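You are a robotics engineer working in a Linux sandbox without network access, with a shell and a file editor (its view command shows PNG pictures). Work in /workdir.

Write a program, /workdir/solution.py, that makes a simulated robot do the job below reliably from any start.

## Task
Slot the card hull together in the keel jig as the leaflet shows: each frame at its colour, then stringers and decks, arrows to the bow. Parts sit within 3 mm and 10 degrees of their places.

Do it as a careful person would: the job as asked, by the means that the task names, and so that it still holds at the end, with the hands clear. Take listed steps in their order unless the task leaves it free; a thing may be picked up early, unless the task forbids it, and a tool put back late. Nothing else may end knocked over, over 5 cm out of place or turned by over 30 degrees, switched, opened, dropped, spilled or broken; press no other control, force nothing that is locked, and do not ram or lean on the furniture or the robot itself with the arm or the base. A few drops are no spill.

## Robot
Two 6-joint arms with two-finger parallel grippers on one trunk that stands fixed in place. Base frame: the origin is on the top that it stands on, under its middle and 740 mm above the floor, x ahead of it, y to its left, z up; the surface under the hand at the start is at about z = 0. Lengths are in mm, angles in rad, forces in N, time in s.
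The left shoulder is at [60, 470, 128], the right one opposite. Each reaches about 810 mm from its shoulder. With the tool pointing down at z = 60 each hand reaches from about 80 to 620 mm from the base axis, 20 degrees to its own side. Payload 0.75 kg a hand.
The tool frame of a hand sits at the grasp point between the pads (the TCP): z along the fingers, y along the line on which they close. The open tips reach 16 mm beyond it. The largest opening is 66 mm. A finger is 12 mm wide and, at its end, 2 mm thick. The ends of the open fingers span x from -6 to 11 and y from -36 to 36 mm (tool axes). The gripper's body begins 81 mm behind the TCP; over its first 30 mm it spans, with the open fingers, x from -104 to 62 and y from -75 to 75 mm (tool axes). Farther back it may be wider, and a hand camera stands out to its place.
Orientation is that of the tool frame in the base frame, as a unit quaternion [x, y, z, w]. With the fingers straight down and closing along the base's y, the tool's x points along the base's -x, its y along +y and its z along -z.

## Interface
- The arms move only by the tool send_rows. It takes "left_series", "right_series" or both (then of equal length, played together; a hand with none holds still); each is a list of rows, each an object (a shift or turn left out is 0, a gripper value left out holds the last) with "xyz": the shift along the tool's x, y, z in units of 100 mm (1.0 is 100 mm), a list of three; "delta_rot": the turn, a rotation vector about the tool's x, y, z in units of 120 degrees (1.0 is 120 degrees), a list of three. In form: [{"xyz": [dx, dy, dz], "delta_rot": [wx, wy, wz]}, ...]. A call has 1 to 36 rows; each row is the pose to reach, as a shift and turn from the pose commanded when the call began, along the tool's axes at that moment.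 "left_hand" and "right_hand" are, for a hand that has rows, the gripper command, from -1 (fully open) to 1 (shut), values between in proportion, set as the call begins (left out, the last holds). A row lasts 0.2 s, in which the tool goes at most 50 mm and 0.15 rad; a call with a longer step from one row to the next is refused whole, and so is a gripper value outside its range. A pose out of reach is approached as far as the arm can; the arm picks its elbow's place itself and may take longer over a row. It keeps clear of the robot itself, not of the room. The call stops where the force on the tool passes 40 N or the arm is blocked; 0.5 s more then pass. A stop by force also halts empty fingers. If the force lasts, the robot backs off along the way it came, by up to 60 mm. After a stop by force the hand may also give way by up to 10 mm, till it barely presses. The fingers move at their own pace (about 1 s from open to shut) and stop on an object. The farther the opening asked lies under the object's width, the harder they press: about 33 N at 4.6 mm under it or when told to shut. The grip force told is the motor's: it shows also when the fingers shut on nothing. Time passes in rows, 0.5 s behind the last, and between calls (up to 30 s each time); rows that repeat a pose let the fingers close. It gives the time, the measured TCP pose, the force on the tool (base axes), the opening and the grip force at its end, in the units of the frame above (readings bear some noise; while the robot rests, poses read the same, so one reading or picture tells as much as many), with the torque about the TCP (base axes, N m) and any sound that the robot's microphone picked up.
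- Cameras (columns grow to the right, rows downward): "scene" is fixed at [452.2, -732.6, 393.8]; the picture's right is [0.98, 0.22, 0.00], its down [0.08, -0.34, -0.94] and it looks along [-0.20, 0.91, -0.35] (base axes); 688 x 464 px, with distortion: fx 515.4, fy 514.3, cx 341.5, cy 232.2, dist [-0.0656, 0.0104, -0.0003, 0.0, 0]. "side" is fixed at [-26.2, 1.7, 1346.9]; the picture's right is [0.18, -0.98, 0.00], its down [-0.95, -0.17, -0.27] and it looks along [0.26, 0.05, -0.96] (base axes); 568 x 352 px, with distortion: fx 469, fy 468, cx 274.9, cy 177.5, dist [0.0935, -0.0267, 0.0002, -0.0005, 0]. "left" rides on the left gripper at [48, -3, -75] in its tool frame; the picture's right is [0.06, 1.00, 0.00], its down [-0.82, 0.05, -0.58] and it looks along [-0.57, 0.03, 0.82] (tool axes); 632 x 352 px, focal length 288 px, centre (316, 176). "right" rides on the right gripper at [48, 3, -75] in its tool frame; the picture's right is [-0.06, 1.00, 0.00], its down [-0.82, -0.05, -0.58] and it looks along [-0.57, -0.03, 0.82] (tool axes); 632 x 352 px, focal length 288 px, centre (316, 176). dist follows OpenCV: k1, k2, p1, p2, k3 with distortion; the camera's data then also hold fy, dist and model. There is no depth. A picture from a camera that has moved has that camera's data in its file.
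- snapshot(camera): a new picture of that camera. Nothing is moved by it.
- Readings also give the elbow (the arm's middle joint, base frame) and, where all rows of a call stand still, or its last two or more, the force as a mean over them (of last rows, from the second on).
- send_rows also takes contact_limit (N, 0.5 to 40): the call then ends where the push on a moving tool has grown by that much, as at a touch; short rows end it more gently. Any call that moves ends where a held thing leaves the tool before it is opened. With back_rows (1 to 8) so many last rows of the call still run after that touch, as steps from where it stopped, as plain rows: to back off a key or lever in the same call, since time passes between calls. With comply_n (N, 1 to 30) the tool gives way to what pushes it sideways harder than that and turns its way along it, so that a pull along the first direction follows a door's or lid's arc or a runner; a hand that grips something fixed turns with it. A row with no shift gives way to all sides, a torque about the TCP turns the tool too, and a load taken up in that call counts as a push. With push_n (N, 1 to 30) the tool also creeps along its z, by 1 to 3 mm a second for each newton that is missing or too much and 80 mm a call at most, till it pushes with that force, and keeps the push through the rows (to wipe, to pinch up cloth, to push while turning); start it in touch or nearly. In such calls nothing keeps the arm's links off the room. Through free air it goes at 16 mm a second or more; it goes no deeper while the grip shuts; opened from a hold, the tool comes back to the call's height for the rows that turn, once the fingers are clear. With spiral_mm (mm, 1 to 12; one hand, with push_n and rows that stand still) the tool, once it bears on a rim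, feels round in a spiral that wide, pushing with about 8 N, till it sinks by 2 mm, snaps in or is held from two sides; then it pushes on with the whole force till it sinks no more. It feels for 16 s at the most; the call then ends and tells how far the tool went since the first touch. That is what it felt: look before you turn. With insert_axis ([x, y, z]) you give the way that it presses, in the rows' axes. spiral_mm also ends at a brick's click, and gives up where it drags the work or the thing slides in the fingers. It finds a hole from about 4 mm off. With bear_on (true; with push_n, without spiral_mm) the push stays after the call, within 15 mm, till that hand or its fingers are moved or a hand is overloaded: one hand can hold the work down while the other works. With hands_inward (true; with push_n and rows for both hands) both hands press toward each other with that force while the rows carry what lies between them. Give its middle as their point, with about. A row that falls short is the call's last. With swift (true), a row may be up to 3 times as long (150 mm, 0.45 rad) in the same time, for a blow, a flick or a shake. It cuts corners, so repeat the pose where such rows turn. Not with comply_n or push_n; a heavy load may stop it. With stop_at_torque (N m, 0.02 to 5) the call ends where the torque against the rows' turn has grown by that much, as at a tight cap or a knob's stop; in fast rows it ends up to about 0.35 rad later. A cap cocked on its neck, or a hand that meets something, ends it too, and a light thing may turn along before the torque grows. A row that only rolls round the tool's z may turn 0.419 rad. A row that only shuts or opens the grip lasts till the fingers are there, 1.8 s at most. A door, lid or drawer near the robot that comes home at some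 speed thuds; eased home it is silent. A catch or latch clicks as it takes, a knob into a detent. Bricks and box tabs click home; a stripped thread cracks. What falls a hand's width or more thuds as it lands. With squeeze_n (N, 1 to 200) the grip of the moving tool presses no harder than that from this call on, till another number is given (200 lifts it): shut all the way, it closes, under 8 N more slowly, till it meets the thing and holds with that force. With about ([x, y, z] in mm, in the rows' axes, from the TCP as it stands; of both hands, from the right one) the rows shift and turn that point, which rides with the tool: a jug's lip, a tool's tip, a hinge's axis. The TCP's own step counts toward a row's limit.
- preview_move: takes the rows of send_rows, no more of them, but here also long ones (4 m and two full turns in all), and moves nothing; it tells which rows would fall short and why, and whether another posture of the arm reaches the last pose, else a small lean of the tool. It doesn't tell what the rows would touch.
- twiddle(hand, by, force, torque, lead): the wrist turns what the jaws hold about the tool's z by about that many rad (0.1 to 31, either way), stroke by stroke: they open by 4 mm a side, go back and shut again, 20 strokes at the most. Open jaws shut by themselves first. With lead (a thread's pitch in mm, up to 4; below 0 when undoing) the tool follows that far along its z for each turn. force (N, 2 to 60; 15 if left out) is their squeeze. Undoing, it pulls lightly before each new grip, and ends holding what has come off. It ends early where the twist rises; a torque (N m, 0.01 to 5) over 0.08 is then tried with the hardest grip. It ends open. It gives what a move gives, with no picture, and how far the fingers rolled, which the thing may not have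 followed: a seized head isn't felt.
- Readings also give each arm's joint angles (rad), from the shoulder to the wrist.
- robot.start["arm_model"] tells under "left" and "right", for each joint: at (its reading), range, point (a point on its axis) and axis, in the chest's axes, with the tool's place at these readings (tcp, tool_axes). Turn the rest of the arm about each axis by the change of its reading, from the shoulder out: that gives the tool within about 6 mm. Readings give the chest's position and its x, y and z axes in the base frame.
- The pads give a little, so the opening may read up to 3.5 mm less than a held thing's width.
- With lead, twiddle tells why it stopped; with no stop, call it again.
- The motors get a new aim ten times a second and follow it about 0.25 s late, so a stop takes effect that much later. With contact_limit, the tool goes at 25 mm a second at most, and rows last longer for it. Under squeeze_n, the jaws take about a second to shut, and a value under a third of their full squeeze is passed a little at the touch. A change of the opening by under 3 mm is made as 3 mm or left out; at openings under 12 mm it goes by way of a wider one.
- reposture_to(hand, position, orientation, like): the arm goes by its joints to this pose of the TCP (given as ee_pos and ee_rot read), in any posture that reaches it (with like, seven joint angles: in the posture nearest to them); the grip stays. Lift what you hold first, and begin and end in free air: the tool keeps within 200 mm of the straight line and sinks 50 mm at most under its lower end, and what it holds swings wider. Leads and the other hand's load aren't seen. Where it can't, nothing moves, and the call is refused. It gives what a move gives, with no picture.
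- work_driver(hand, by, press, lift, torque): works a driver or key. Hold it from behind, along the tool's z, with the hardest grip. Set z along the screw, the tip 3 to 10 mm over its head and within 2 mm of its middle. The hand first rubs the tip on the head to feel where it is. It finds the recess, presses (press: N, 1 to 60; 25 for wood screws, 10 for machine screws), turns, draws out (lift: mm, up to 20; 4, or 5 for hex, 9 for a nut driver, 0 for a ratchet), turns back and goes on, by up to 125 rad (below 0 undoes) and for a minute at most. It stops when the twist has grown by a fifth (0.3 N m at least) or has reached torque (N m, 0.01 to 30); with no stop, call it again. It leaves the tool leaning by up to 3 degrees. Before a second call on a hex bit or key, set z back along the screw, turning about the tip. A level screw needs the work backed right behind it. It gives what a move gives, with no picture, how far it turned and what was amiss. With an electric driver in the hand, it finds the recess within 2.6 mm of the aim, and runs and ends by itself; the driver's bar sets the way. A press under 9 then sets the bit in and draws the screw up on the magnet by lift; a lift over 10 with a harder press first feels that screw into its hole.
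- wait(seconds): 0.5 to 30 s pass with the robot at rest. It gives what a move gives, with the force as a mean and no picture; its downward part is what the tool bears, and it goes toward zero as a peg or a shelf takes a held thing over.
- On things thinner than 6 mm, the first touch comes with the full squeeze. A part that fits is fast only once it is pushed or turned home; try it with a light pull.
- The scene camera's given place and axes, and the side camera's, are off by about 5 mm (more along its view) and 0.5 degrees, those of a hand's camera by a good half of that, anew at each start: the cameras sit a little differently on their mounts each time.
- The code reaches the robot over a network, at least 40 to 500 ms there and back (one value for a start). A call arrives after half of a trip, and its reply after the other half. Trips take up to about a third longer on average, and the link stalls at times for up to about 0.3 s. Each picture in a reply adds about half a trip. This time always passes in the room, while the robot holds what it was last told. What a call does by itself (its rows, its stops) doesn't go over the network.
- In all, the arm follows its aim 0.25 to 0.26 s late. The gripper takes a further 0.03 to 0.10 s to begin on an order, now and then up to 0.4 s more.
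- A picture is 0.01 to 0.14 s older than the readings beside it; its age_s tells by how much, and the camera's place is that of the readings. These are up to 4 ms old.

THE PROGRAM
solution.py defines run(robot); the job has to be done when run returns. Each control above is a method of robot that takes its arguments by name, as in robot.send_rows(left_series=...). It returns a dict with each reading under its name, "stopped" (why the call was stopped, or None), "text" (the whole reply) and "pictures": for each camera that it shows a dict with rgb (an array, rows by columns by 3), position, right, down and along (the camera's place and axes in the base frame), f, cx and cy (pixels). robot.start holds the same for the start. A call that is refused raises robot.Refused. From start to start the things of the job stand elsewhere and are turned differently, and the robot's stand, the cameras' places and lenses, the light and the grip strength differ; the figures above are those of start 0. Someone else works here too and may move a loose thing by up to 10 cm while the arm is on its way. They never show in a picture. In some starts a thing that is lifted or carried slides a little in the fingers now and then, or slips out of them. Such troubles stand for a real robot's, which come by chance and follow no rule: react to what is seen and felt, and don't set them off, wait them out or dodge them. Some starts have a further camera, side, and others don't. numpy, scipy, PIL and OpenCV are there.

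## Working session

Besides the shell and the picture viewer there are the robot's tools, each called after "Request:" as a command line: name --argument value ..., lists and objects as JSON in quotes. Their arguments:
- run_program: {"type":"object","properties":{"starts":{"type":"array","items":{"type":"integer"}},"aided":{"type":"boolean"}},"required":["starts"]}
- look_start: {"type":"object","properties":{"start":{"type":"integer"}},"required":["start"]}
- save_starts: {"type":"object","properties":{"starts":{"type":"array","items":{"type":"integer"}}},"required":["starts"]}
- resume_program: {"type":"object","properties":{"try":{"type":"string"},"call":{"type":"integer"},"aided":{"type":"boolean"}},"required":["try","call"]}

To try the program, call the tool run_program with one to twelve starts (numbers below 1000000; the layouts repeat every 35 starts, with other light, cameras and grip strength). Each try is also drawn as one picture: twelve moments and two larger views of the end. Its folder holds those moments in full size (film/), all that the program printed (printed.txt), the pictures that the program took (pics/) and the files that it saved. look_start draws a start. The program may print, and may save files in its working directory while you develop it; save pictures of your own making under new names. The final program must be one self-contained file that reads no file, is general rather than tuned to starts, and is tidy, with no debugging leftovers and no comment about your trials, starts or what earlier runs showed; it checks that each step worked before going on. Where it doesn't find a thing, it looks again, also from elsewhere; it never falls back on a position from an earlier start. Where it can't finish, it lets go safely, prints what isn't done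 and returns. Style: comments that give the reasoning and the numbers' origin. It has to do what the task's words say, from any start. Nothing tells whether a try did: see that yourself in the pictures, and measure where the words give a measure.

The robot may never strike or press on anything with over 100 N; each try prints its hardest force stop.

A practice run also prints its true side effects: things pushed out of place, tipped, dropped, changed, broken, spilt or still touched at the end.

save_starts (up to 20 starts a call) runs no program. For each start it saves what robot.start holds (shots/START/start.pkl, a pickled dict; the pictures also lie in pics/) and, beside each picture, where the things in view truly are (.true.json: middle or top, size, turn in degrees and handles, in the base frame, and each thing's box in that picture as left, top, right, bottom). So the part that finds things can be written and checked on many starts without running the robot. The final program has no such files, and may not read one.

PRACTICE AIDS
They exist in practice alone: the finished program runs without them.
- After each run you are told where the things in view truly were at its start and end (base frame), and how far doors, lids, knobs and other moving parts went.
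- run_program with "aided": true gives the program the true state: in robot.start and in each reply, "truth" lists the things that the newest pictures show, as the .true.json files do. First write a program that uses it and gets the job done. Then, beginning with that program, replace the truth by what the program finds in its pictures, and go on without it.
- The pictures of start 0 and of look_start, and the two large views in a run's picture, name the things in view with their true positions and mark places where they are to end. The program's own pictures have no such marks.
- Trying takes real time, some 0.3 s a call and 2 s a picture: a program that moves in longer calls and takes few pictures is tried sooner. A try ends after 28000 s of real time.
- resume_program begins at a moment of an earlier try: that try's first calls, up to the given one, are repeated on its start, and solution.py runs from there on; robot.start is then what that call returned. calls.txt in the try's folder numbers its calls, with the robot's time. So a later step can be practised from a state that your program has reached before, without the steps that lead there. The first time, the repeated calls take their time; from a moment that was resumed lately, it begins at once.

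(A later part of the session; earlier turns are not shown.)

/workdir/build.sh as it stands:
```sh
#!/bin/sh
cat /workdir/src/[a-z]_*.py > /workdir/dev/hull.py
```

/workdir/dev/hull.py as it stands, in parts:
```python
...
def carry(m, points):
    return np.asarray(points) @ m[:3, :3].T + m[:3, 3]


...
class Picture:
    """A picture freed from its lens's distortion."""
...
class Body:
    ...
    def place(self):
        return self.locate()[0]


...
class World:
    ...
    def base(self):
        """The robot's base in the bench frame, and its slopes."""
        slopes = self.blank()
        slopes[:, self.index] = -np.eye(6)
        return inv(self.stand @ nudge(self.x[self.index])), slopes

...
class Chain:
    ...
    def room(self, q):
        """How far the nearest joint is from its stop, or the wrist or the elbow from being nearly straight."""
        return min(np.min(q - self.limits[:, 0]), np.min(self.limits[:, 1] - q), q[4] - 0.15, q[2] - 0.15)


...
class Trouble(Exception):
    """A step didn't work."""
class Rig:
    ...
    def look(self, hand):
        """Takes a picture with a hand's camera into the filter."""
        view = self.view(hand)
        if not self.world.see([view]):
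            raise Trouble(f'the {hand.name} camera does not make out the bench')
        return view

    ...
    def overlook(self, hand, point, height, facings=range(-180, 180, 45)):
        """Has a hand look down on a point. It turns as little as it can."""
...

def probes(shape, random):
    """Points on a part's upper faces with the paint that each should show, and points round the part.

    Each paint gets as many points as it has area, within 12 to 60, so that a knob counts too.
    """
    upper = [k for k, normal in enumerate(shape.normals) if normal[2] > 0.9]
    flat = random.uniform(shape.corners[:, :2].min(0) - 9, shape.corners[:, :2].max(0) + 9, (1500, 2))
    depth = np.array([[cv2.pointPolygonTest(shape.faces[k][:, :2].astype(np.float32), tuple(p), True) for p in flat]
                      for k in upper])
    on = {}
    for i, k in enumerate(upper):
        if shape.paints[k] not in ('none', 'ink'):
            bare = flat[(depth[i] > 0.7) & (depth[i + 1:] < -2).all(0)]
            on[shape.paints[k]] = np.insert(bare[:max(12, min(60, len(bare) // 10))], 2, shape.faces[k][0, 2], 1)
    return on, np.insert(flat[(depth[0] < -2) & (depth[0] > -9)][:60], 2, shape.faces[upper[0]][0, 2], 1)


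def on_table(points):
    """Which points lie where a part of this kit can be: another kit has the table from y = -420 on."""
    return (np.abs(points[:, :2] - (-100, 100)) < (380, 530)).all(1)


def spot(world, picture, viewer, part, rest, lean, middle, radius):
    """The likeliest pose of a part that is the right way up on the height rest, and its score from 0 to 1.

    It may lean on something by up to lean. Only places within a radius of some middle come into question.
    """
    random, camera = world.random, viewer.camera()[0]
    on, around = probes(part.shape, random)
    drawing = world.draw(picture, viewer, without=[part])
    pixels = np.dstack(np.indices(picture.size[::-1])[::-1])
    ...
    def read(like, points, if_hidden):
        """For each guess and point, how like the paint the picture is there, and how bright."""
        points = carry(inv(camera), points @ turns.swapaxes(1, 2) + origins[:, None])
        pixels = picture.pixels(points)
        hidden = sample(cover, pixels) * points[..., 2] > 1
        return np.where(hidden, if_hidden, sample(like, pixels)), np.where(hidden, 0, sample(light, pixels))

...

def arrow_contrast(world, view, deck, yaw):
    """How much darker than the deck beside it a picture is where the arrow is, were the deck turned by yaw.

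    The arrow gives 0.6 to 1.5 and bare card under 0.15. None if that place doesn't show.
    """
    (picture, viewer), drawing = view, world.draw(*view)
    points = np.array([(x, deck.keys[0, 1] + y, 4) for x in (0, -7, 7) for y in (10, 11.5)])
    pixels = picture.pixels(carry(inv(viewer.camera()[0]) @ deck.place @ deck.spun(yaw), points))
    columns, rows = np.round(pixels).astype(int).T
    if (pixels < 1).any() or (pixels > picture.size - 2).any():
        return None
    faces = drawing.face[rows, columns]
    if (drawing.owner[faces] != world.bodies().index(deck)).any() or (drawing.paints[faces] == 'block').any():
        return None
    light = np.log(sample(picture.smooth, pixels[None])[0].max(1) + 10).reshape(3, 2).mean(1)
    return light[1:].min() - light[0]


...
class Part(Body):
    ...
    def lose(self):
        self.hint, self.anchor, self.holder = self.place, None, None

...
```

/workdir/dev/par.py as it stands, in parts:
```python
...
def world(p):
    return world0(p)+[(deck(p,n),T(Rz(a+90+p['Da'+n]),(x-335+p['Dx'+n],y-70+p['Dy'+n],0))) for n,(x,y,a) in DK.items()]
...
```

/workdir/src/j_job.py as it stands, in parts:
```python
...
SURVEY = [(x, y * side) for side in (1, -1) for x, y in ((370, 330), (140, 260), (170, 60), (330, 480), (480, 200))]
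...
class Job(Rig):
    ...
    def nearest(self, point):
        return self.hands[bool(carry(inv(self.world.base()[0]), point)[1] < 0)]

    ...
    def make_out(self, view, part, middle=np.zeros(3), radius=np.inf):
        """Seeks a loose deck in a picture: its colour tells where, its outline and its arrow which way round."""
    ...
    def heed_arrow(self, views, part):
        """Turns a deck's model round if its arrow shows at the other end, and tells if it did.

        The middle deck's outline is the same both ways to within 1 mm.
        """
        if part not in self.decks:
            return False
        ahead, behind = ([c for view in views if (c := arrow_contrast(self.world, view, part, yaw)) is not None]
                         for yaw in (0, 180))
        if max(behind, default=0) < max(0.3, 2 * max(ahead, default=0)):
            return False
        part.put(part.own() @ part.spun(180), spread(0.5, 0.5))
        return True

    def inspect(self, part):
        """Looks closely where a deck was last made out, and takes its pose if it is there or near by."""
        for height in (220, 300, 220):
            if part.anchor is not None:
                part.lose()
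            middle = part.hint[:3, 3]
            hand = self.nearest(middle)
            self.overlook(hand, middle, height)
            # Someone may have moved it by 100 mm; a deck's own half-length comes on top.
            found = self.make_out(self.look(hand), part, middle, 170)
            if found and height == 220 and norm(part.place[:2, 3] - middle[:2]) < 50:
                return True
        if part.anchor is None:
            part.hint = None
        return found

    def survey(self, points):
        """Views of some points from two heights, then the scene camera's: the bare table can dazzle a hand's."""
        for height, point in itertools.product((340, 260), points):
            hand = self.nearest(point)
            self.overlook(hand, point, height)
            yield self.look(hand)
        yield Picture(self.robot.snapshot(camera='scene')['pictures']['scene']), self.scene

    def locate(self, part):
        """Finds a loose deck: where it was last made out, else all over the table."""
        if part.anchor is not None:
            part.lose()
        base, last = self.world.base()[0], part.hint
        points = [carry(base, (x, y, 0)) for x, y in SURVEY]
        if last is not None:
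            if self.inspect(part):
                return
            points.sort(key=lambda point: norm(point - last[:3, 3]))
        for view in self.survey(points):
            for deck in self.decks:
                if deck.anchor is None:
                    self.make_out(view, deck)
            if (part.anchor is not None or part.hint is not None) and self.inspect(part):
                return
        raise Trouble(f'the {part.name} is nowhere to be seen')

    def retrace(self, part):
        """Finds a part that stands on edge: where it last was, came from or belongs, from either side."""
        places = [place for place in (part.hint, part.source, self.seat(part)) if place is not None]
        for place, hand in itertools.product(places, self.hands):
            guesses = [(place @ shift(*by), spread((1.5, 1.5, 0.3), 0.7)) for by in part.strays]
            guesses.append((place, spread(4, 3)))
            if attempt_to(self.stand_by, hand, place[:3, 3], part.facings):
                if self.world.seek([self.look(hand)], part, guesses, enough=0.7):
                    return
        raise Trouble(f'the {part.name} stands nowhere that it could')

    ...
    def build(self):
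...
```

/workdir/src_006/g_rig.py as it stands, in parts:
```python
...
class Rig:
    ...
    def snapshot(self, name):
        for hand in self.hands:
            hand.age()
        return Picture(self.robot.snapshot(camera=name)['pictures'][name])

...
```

```bash
cd /workdir; python3 - <<'X'
s=open('src/j_job.py').read()
a=s.index("    def inspect(self, part):"); b=s.index("    def retrace(self, part):")
s=s[:a]+'''    def inspect(self, part):
        """Looks closely where a deck was last made out, and takes its pose if it is there or near by."""
        if part.anchor is None and part.hint is None:
            return False
        for height in (220, 300, 220):
            if part.anchor is not None:
                part.lose()
            middle = part.hint[:3, 3]
            hand = self.nearest(middle)
            self.overlook(hand, middle, height)
            # Someone may have moved it by 100 mm; a deck's own half-length comes on top.
            found = self.make_out(self.look(hand), part, middle, 170)
            if found and height == 220 and norm(part.place[:2, 3] - middle[:2]) < 50:
                return True
        if part.anchor is None:
            part.hint = None
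        return found

    def locate(self, part):
        """Finds a loose deck: where it was last made out, else all over the table, from two heights."""
        if part.anchor is not None:
            part.lose()
        points = [carry(self.world.base()[0], (x, y, 0)) for x, y in SURVEY]
        if part.hint is not None:
            points.sort(key=lambda point: norm(point - part.hint[:3, 3]))
        if self.inspect(part):
            return
        for height, point in itertools.product((340, 260), points):
            hand = self.nearest(point)
            self.overlook(hand, point, height)
            view = self.look(hand)
            for deck in self.decks:
                if deck.anchor is None:
                    self.make_out(view, deck)
            if self.inspect(part):
                return
        # The bare table can dazzle a hand's camera, while the scene camera is exposed for the whole room.
        # That one is too far off to tell the white deck from the grey, so it comes last and a hand checks it.
        self.make_out((Picture(self.robot.snapshot(camera='scene')['pictures']['scene']), self.scene), part)
        if not self.inspect(part):
            raise Trouble(f'the {part.name} is nowhere to be seen')

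'''+s[b:]
open('src/j_job.py','w').write(s)
s=open('src/h_find.py').read()
a=s.index("def probes("); b=s.index("def on_table(")
s=s[:a]+s[a:b].replace("a part's","a deck's").replace("round the part","round the deck")+s[b:]
a=s.index("def spot("); b=s.index("def arrow_contrast(")
import re
s=s[:a]+re.sub(r'\bpart\b','deck',s[a:b])+s[b:]
open('src/h_find.py','w').write(s)
X
./build.sh; sed -n 34,112p src/h_find.py; grep -n -A8 "def lose" src/i_parts.py; awk 'length>120' dev/hull.py
cat > dev/trial.py <<'X'
# force the scene-camera fallback: no survey points
job.build.__globals__['SURVEY'][:] = [(370, 330)]
X
echo "/workdir/runs/029_start1412 523" > dev/resume.txt; ./mkdev.sh; sed -n 515,530p runs/029_start1412/calls.txt | cut -c1-80; grep -n "c52[0-4] " runs/029_start1412/log.txt | cut -c1-100
```

```text
    return [list(FRAMES)[k] for k in linear_sum_assignment(costs)[1]]


def probes(shape, random):
    """Points on a deck's upper faces with the paint that each should show, and points round the deck.

    Each paint gets as many points as it has area, within 12 to 60, so that a knob counts too.
    """
    upper = [k for k, normal in enumerate(shape.normals) if normal[2] > 0.9]
    flat = random.uniform(shape.corners[:, :2].min(0) - 9, shape.corners[:, :2].max(0) + 9, (1500, 2))
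    depth = np.array([[cv2.pointPolygonTest(shape.faces[k][:, :2].astype(np.float32), tuple(p), True) for p in flat]
                      for k in upper])
    on = {}
    for i, k in enumerate(upper):
        if shape.paints[k] not in ('none', 'ink'):
            bare = flat[(depth[i] > 0.7) & (depth[i + 1:] < -2).all(0)]
            on[shape.paints[k]] = np.insert(bare[:max(12, min(60, len(bare) // 10))], 2, shape.faces[k][0, 2], 1)
    return on, np.insert(flat[(depth[0] < -2) & (depth[0] > -9)][:60], 2, shape.faces[upper[0]][0, 2], 1)


def on_table(points):
    """Which points lie where a part of this kit can be: another kit has the table from y = -420 on."""
    return (np.abs(points[:, :2] - (-100, 100)) < (380, 530)).all(1)


def spot(world, picture, viewer, deck, rest, lean, middle, radius):
    """The likeliest pose of a deck that is the right way up on the height rest, and its score from 0 to 1.

    It may lean on something by up to lean. Only places within a radius of some middle come into question.
    """
    random, camera = world.random, viewer.camera()[0]
    on, around = probes(deck.shape, random)
    drawing = world.draw(picture, viewer, without=[deck])
    pixels = np.dstack(np.indices(picture.size[::-1])[::-1])
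    rays = np.insert((pixels - picture.centre) / picture.focal, 2, 1, 2) @ camera[:3, :3].T
    hues, cover = tinted(picture, drawing), drawing.near.astype(np.float32)
    light = hues[..., 0].copy()
    cover[[0, -1]] = cover[:, [0, -1]] = 1  # what is outside the picture is hidden too
    # The light on the table differs from that on the bench by up to a third either way.
    likes = [np.exp(-0.25 * unlike(hues, paint, (1, 1.35, 0.7))) for paint in on]
    main, knob = on.values()
    rays = rays[(likes[0] > 0.4) & (rays[..., 2] < np.minimum((rest + 2 - camera[2, 3]) * cover, -1e-3))]
    rays /= rays[:, 2:]  # each now rises by 1
    spots = camera[:3, 3] + rays * (rest - camera[2, 3])
    near = on_table(spots) & (norm((spots - middle)[:, :2], axis=1) < radius)
    rays = rays[near][np.unique(np.round(spots[near] / 3), axis=0, return_index=True)[1]]
    if len(rays) < 20:
        return None, 0.0

    def laid(guesses):
        """The turns and origins for rows of x, y, a lean about both, and a yaw. Its low edge is some 50 out."""
        leans, yaws = (Rotation.from_rotvec(guesses[:, 2:] * axes) for axes in ((1, 1, 0), UP))
        return (leans * yaws).as_matrix(), np.c_[guesses[:, :2], rest + 50 * np.sin(leans.magnitude())]

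    def read(like, points, if_hidden):
        """For each guess and point, how like the paint the picture is there, and how bright."""
        points = carry(inv(camera), points @ turns.swapaxes(1, 2) + origins[:, None])
        pixels = picture.pixels(points)
        hidden = sample(cover, pixels) * points[..., 2] > 1
        return np.where(hidden, if_hidden, sample(like, pixels)), np.where(hidden, 0, sample(light, pixels))

    # Each first guess lays some point of the deck on a pixel of its paint, turned any way. The best breed.
    guesses = random.uniform(-1, 1, (6000, 5)) * (0, 0, lean, lean, np.pi)
    turns, origins = laid(guesses)
    points = origins + np.einsum('nij,nj->ni', turns, random.choice(main, len(guesses)))
    shown = camera[:3, 3] + random.choice(rays, len(guesses)) * (points[:, 2:] - camera[2, 3])
    guesses[:, :2] = (shown - points)[:, :2]
    for size in (8, 8, 6, 6, 4, 3, 2, 1.5, 1, 0):
        turns, origins = laid(guesses)
        # The main paint must not go on round the deck; where that is hidden, it counts half.
        (inside, own), (outside, beside) = read(likes[0], main, 0), read(likes[0], around, 0.5)
        if 'slate' in on:  # bright light washes the table out to that hue, but leaves it paler by 0.1 or more
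            outside *= np.clip(1 - (beside - np.percentile(own, 70, 1)[:, None]) / 0.12, 0, 1)
        score = (inside.mean(1) - outside.mean(1)) * (0.5 + 0.5 * read(likes[1], knob, 0)[0].mean(1))
        best = np.argsort(-score)[:80]
        guesses = np.tile(guesses[best], (12, 1))
        guesses[80:] += random.normal(size=guesses[80:].shape) * size * (1, 1, lean / 60, lean / 60, 1 / 50)
    return pose(turns[best[0]], origins[best[0]]), score.max()

61:    def lose(self):
62-        self.hint, self.anchor, self.holder = self.place, None, None
63-
64-    def pass_to(self, holder, doubt):
65-        """Leaves it where it is, but has it go with another holder from now on."""
66-        place, self.holder = self.place, holder
67-        self.put(inv(holder.locate()[0]) @ place if holder else place, doubt)
68-
69-    def sliding(self, slack):
515 684.0 s snapshot
516 687.3 s send_rows
517 687.3 s snapshot
518 690.2 s send_rows
519 690.2 s snapshot
520 695.9 s send_rows
521 696.0 s snapshot
522 700.1 s send_rows
523 700.1 s snapshot
524 703.3 s send_rows
525 703.4 s snapshot
526 706.7 s send_rows
527 706.8 s snapshot
528 710.2 s send_rows
529 710.2 s snapshot
530 714.5 s send_rows
851:   695.9 c520 r 21 to [ -51.8 -643.5  179.7] miss [ 1.3  1.4  2.  -0.1 -0.1  0.1] open 66.0 grip
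860:   700.1 c522 r 15 to [ 100.8 -364.9  178.5] miss [-0.9  0.8 -1.4 -0.  -0.1 -0.1] open 66.0 grip
873:   703.3 c524 l 10 to [ 35.3 292.6 258.3] miss [ 2.4 -0.6 -1.3  0.   0.1 -0.2] open 66.0 grip 0.
```

```bash
cd /workdir; python3 - <<'X'
s=open('src/h_find.py').read()
s=s.replace('''    light = hues[..., 0].copy()
''','')
s=s.replace("    main, knob = on.values()\n","    light, (main, knob) = hues[..., 0].copy(), on.values()\n")
open('src/h_find.py','w').write(s)
X
cat > dev/trial.py <<'X'
job.build.__globals__['SURVEY'][:] = [(370, -330)]
X
./mkdev.sh
```

```text
(no output)
```

Request:
resume_program --try "029_start1412" --call 523

```text
start 1412: the program ran to its end; ended at 829 s after 90 calls; force stops 0; side effects: none; picture: runs/030_start1412/film.png
truly, at the start (base frame, mm): keel middle [473.0, 125.0, 36.0], turned -90.0 degrees; red frame middle [335.0, 80.0, 31.0], turned -90.0 degrees; orange frame middle [335.0, 240.0, 31.0], turned -90.0 degrees; yellow frame middle [335.0, 0.0, 31.0], turned -90.0 degrees; green frame middle [335.0, 160.0, 31.0], turned -90.0 degrees; teal frame middle [335.0, 280.0, 31.0], turned -90.0 degrees; blue frame middle [335.0, -40.0, 31.0], turned -90.0 degrees; purple frame middle [335.0, 200.0, 31.0], turned -90.0 degrees; pink frame middle [335.0, 40.0, 31.0], turned -90.0 degrees; black frame middle [335.0, 120.0, 31.0], turned -90.0 degrees; stringer middle [409.0, 120.0, 14.0], turned -90.0 degrees; stringer middle [441.0, 120.0, 14.0], turned -90.0 degrees; bow deck middle [303.0, -178.0, 10.0], turned -148.0 degrees; fore deck middle [311.0, 434.0, 10.0], turned 38.0 degrees; middle deck middle [102.0, -146.0, 10.0], turned -148.0 degrees; stern deck middle [25.0, 232.0, 10.0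], turned 151.0 degrees
truly, at the end (base frame, mm): keel middle [217.0, 124.0, 44.0], turned -90.0 degrees; red frame middle [217.0, 269.0, 41.0], turned -90.0 degrees; orange frame middle [217.0, 227.0, 41.0], turned -90.0 degrees; yellow frame middle [217.0, 185.0, 41.0], turned -90.0 degrees; green frame middle [217.0, 143.0, 41.0], turned -90.0 degrees; teal frame middle [217.0, 102.0, 41.0], turned -90.0 degrees; blue frame middle [217.0, 59.0, 41.0], turned -90.0 degrees; purple frame middle [217.0, 17.0, 41.0], turned -90.0 degrees; pink frame middle [217.0, -25.0, 41.0], turned -90.0 degrees; black frame middle [217.0, -67.0, 41.0], turned -90.0 degrees; stringer middle [239.0, 81.0, 58.0], turned -90.0 degrees; stringer middle [195.0, 81.0, 58.0], turned -90.0 degrees; bow deck middle [217.0, 281.0, 76.0], turned -90.0 degrees; fore deck middle [217.0, 164.0, 76.0], turned -90.0 degrees; middle deck middle [217.0, 59.0, 76.0], turned -90.0 degrees; stern deck middle [217.0, -34.0, 76.0], turned -90.0 degrees
A step failed: the fingers did not close on the near stringer.
A step failed: the fingers did not close on the near stringer.
The hull is built.
real 221 cpu 15 sim 828.8
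```

```bash
cd /workdir; rm dev/trial.py; cut -c1-200 runs/030_start1412/log.txt | grep -v -E "^ +[0-9.]+ c[0-9]" | head -90
```

```text
REVIEW [c523] 
      see 224l 225r 0.73/384 0.69/431 0.3s (0.8 0.3) (0.6 0.2) | hull [-0.2  0.  -0.   0.3] | far 0.78/43 by [ 0.  -0.   0.   0.1 -0.8  0.1] off [ 0.5  0.7 -0.2  0.1 -2.3  0.1]
      ->  off [ 0.5  0.7 -0.2  0.1 -2.3  0.1]
      see 224l 225r 0.73/381 0.69/433 0.3s (0.1 0.0) (0.0 0.0) | hull [-0.2  0.  -0.   0.2] | near 0.86/8 0.71/51 by [ 0.4  0.2  0.4 -2.1 -2.9 -1.8] off [ 0.3  0.4  0.4 -2.1 -1.4 -1.7]
      ->  off [ 0.3  0.4  0.4 -2.1 -1.4 -1.7]
      see 224l 225r 0.72/386 0.69/433 0.3s (0.0 0.0) (0.0 0.0) | hull [-0.2  0.1 -0.1  0.2] | purple 0.78/46 by [ 0.  -0.   0.1  0.2 -0.2 -0.4] off [ 0.1  0.  -0.   0.7 -0.4 -1. ]
      ->  off [ 0.1  0.  -0.   0.7 -0.4 -1. ]
      see 224l 225r 0.72/383 0.69/435 0.3s (0.0 0.0) (0.0 0.0) | hull [-0.2  0.1 -0.1  0.1] | pink 0.78/52 by [ 0.1 -0.1  0.2  0.1 -0.2 -0.2] off [ 0.3 -0.3  0.1  0.1 -0.3 -0.1]
      ->  off [ 0.3 -0.3  0.1  0.1 -0.3 -0.1]
      see 224l 225r 0.72/383 0.69/434 0.3s (0.0 0.0) (0.0 0.0) | hull [-0.2  0.1 -0.1  0.1] | black 0.74/65 by [-0. -0.  0.  0.  0.  0.] off [ 0.1 -0.1  0.1  0.3 -0.1 -0.2]
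      ->  off [ 0.1 -0.1  0.1  0.3 -0.1 -0.2]
FIT_IN [c527] near stringer
APPROACH [c528] left near stringer  grasp [0. 0. 8.] z [0.0, 0.0, -1.0]
      see 226l 0.73/447 0.1s (0.8 0.2) | near 0.74/41 by [ 0.5  0.5 -0.1  0.3  1.4  1.6] off [ 1.   0.3  0.4 -2.1 -1.6 -0.3]
      see 227l 0.72/323 0.1s (0.2 0.1) | near 0.65/39 by [-0.   0.   0.  -0.1 -0.1  0.1] off [ 1.   0.3  0.5 -2.2 -1.7 -0.2]
      see 228l 0.71/256 0.1s (0.2 0.1)
TROUBLE the fingers did not close on the near stringer
RECOVER [c538] near stringer
FIT_IN [c540] near stringer
      see 229l 0.65/300 0.1s (0.8 0.4)
      see 229l 0.64/306 0.1s (0.1 0.0) | near 0.82/39 by [-1.9  0.8 -0.1  1.4 -0.2 -0.6] off [-0.8  1.1  0.4 -0.8 -1.7 -1.1]
      ->  off [-0.8  1.1  0.4 -0.8 -1.7 -1.1]
APPROACH [c542] left near stringer  grasp [0. 0. 8.] z [0.0, 0.0, -1.0]
      see 230l 0.74/450 0.1s (1.6 0.2) | near 0.76/37 by [ 0.4  0.6 -0.1  0.4  1.3  1.1] off [-0.3  1.7  0.3 -0.4 -0.3  0. ]
      see 231l 0.71/324 0.1s (0.4 0.1) | near 0.82/35 by [ 0.   0.3 -0.1  0.2  0.1  0. ] off [-0.3  2.   0.2 -0.2 -0.2  0. ]
      see 232l 0.72/208 0.1s (0.7 0.1)
TROUBLE the fingers did not close on the near stringer
RECOVER [c552] near stringer
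FIT_IN [c554] near stringer
      see 233l 0.64/299 0.1s (1.3 0.5)
      see 233l 0.64/296 0.1s (0.1 0.0) | near 0.81/37 by [-0.5 -1.3 -0.1 -0.3 -0.1 -0.4] off [-0.8  0.8  0.1 -0.3 -0.3 -0.5]
      ->  off [-0.8  0.8  0.1 -0.3 -0.3 -0.5]
REVIEW [c556] 
      see 234l 235r 0.74/366 0.71/449 0.2s (0.4 0.1) (0.9 0.1) | hull [-0.1 -0.1 -0.1  0. ] | far 0.61/41 by [ 0.1 -0.   0.1 -0.  -1.   0.1] off [ 0.2  0.4 -0.2 -0.1 -2.4  0. ]
      ->  off [ 0.2  0.4 -0.2 -0.1 -2.4  0. ]
      see 234l 235r 0.74/362 0.71/439 0.3s (0.0 0.0) (0.0 0.0) | hull [-0.1 -0.1 -0.1  0. ] | near 0.86/9 0.69/50 by [-0.  -0.2 -0.2  1.2  0.6  1. ] off [-0.6  0.9  0.3  0.4  0.2  0.4]
      ->  off [-0.6  0.9  0.3  0.4  0.2  0.4]
      see 234l 235r 0.74/361 0.71/440 0.2s (0.0 0.0) (0.1 0.0) | hull [-0.  -0.1 -0.1  0. ] | purple 0.74/45 by [ 0.2 -0.1  0.   0.1 -0.5 -0.1] off [ 0.2 -0.4  0.   0.4 -0.8 -0.9]
      ->  off [ 0.2 -0.4  0.   0.4 -0.8 -0.9]
      see 234l 235r 0.74/363 0.71/441 0.2s (0.0 0.0) (0.1 0.0) | hull [-0.  -0.1 -0.1  0. ] | pink 0.78/55 by [-0.  -0.2  0.2  0.1 -0.1 -0.2] off [ 0.1 -0.5 -0.  -0.1 -0.3 -0.3]
      ->  off [ 0.1 -0.5 -0.  -0.1 -0.3 -0.3]
      see 234l 235r 0.74/363 0.71/441 0.2s (0.0 0.0) (0.0 0.0) | hull [-0.  -0.2 -0.1  0. ] | black 0.73/62 by [ 0.  -0.1  0.1  0.1 -0.1 -0. ] off [ 0.3 -0.2 -0.2  0.1 -0.1 -0.2]
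      ->  off [ 0.3 -0.2 -0.2  0.1 -0.1 -0.2]
FIT_IN [c560] stern deck
LOCATE [c560] stern deck
INSPECT [c560] stern deck
      see 236r 0.71/156 0.0s (0.1 0.2)
      spot stern deck 0.34 [  22.  -488.3    0. ] -180
      see 236r 0.70/154 0.1s (0.2 0.0) | stern 0.07/81 by [-3.2 -2.1  0.  -0.  -0.   1.3] at [  25.2 -486.2    0. ] -178.2
      see 236r 0.70/154 0.1s (0.1 0.0) | stern 0.09/82 by [ 1.   0.1  0.  -0.   0.  -0.3] at [  23.2 -508.2    0. ] 0.1
      see 236r 0.70/154 0.1s (0.5 0.1) | stern 0.16/83 by [ 2.8 -9.7 -0.  -0.  -0.  -2.3] at [   2.5 -501.3   -0. ] -91.8
      see 236r 0.70/154 0.1s (0.6 0.1) | stern 0.18/80 by [ -1.6 -13.4   0.    0.    0.   -0.7] at [  45.5 -499.8    0. ] 89.7
      see 236r 0.70/154 0.1s (0.1 0.0) | stern 0.04/81 by [ 0.6  5.8  0.   0.  -0.   0.4] at [  22.6 -482.5    0. ] 0.8
      SEEK FAILED stern deck
INSPECT [c562] stern deck
      see 237r 0.76/115 0.0s (0.8 0.2)
      spot stern deck 0.34 [  26.1 -484.8    0. ] 162
      see 237r 0.76/115 0.0s (0.3 0.0) | stern 0.04/114 by [ 4.8  2.7 -0.  -0.  -0.   1.3] at [  20.7 -485.8   -0. ] 162.8
      see 237r 0.76/115 0.0s (0.1 0.0) | stern 0.05/118 by [ 2.4 -2.1  0.   0.  -0.   1.4] at [  21.3 -506.5    0. ] -17.1
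      see 237r 0.77/115 0.0s (0.3 0.0) | stern 0.08/117 by [ 0.4 -5.  -0.   0.   0.  -0.9] at [   8.6 -490.    -0. ] -109.4
      see 237r 0.76/116 0.0s (0.4 0.1) | stern 0.07/107 by [-4.2 -9.1  0.  -0.  -0.   2.4] at [  39.8 -504.3    0. ] 73.9
      see 237r 0.76/115 0.0s (0.2 0.0) | stern 0.05/113 by [ 3.7 -2.6  0.   0.  -0.   0.7] at [  28.8 -488.4    0. ] -17.8
      SEEK FAILED stern deck
INSPECT [c564] stern deck
      spot stern deck 0.67 [-309.4  110.2    0. ] -119
      see 0f 0.73/407 0.1s | stern 0.79/40 by [-0.9 -1.5  0.   0.   0.   0. ] at [-310.2  111.7    0. ] -119.1
      see 0f 0.72/400 0.1s | stern 0.35/39 by [ 1.5  1.4  0.  -0.  -0.  -0.5] at [-292.4  102.5    0. ] 60.4
      see 0f 0.73/403 0.1s | stern 0.36/44 by [-1.4  1.2  0.   0.  -0.   4. ] at [-306.1   98.3    0. ] -25.2
      see 0f 0.73/407 0.1s | stern 0.36/42 by [ 1.3  1.1 -0.  -0.   0.  -4.2] at [-297.4  113.8   -0. ] 146.6
      see 0f 0.73/404 0.1s | stern 0.39/43 by [-2.2  1.3 -0.   0.  -0.  -0.7] at [-311.6  109.    -0. ] 60.1
      ->  at [-310.2  111.7    0. ] -119.1
      arrow [[0.4, -0.01]]
INSPECT [c564] stern deck
      see 238l 0.69/156 0.1s (0.5 0.1)
      spot stern deck 0.85 [-308.2  112.     0. ] -119
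      see 238l 0.70/159 0.1s (0.1 0.0) | stern 0.81/122 by [-0.7  0.1 -0.  -0.  -0.  -0.1] at [-309.8  112.3    0. ] -119.2
      see 238l 0.70/159 0.1s (0.1 0.0) | stern 0.81/123 by [ 0.4 -1.5 -0.  -0.   0.  -0.3] at [-309.8  112.4   -0. ] -119.2
      see 238l 0.70/158 0.1s (0.1 0.0) | stern 0.35/132 by [-0.5  1.5 -0.  -0.   0.  -0.1] at [-292.3  102.6   -0. ] 61.0
      see 238l 0.70/157 0.1s (0.1 0.0) | stern 0.29/127 by [-1.6  0.1  0.  -0.  -0.1  4.5] at [-305.7   99.3    0. ] -24.4
      see 238l 0.70/159 0.1s (0.2 0.0) | stern 0.27/133 by [ 1.4  0.8  0.1  0.   0.  -5.3] at [-296.3  115.9    0.1] 145.8
      see 238l 0.70/154 0.1s (0.2 0.0) | stern 0.22/130 by [ 0.5  1.2 -0.1  0.1 -0.  -0.1] at [-309.   113.    -0.1] 61.0
      ->  at [-309.8  112.3    0. ] -119.2
      arrow [[0.74, -0.06]]
APPROACH [c566] left stern deck  grasp [ 0.  10.   8.5] z [0.0, 0.0, -1.0]
      see 239l  0.1s (0.4 0.1) | stern 0.81/118 by [ 0.6  1.6  0.   0.  -0.1 -0. ] at [-308.8  111.     0. ] -119.2
      arrow [[None, -0.03]]
      see 240l  0.0s (0.4 0.0) | stern 0.81/156 by [-0.1 -0.  -0.1  0.  -0.  -0. ] at [-308.7  111.1   -0.1] -119.2
      arrow [[0.67, -0.09]]
      see 241l  0.0s (0.3 0.1)
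LIFT [c574] left stern deck
```

```bash
cd /workdir; ./build.sh; cp dev/hull.py solution.py; cp dev/hull.py dev/hull_031.py; cp -r src src_031; python3 -c "import ast;ast.parse(open('solution.py').read())"; tail -n 8 solution.py; awk 'length>120' solution.py
```

```text
        return False
    return True


def run(robot):
    job = Job(robot)
    attempt_to(job.build)
    job.finish()
```

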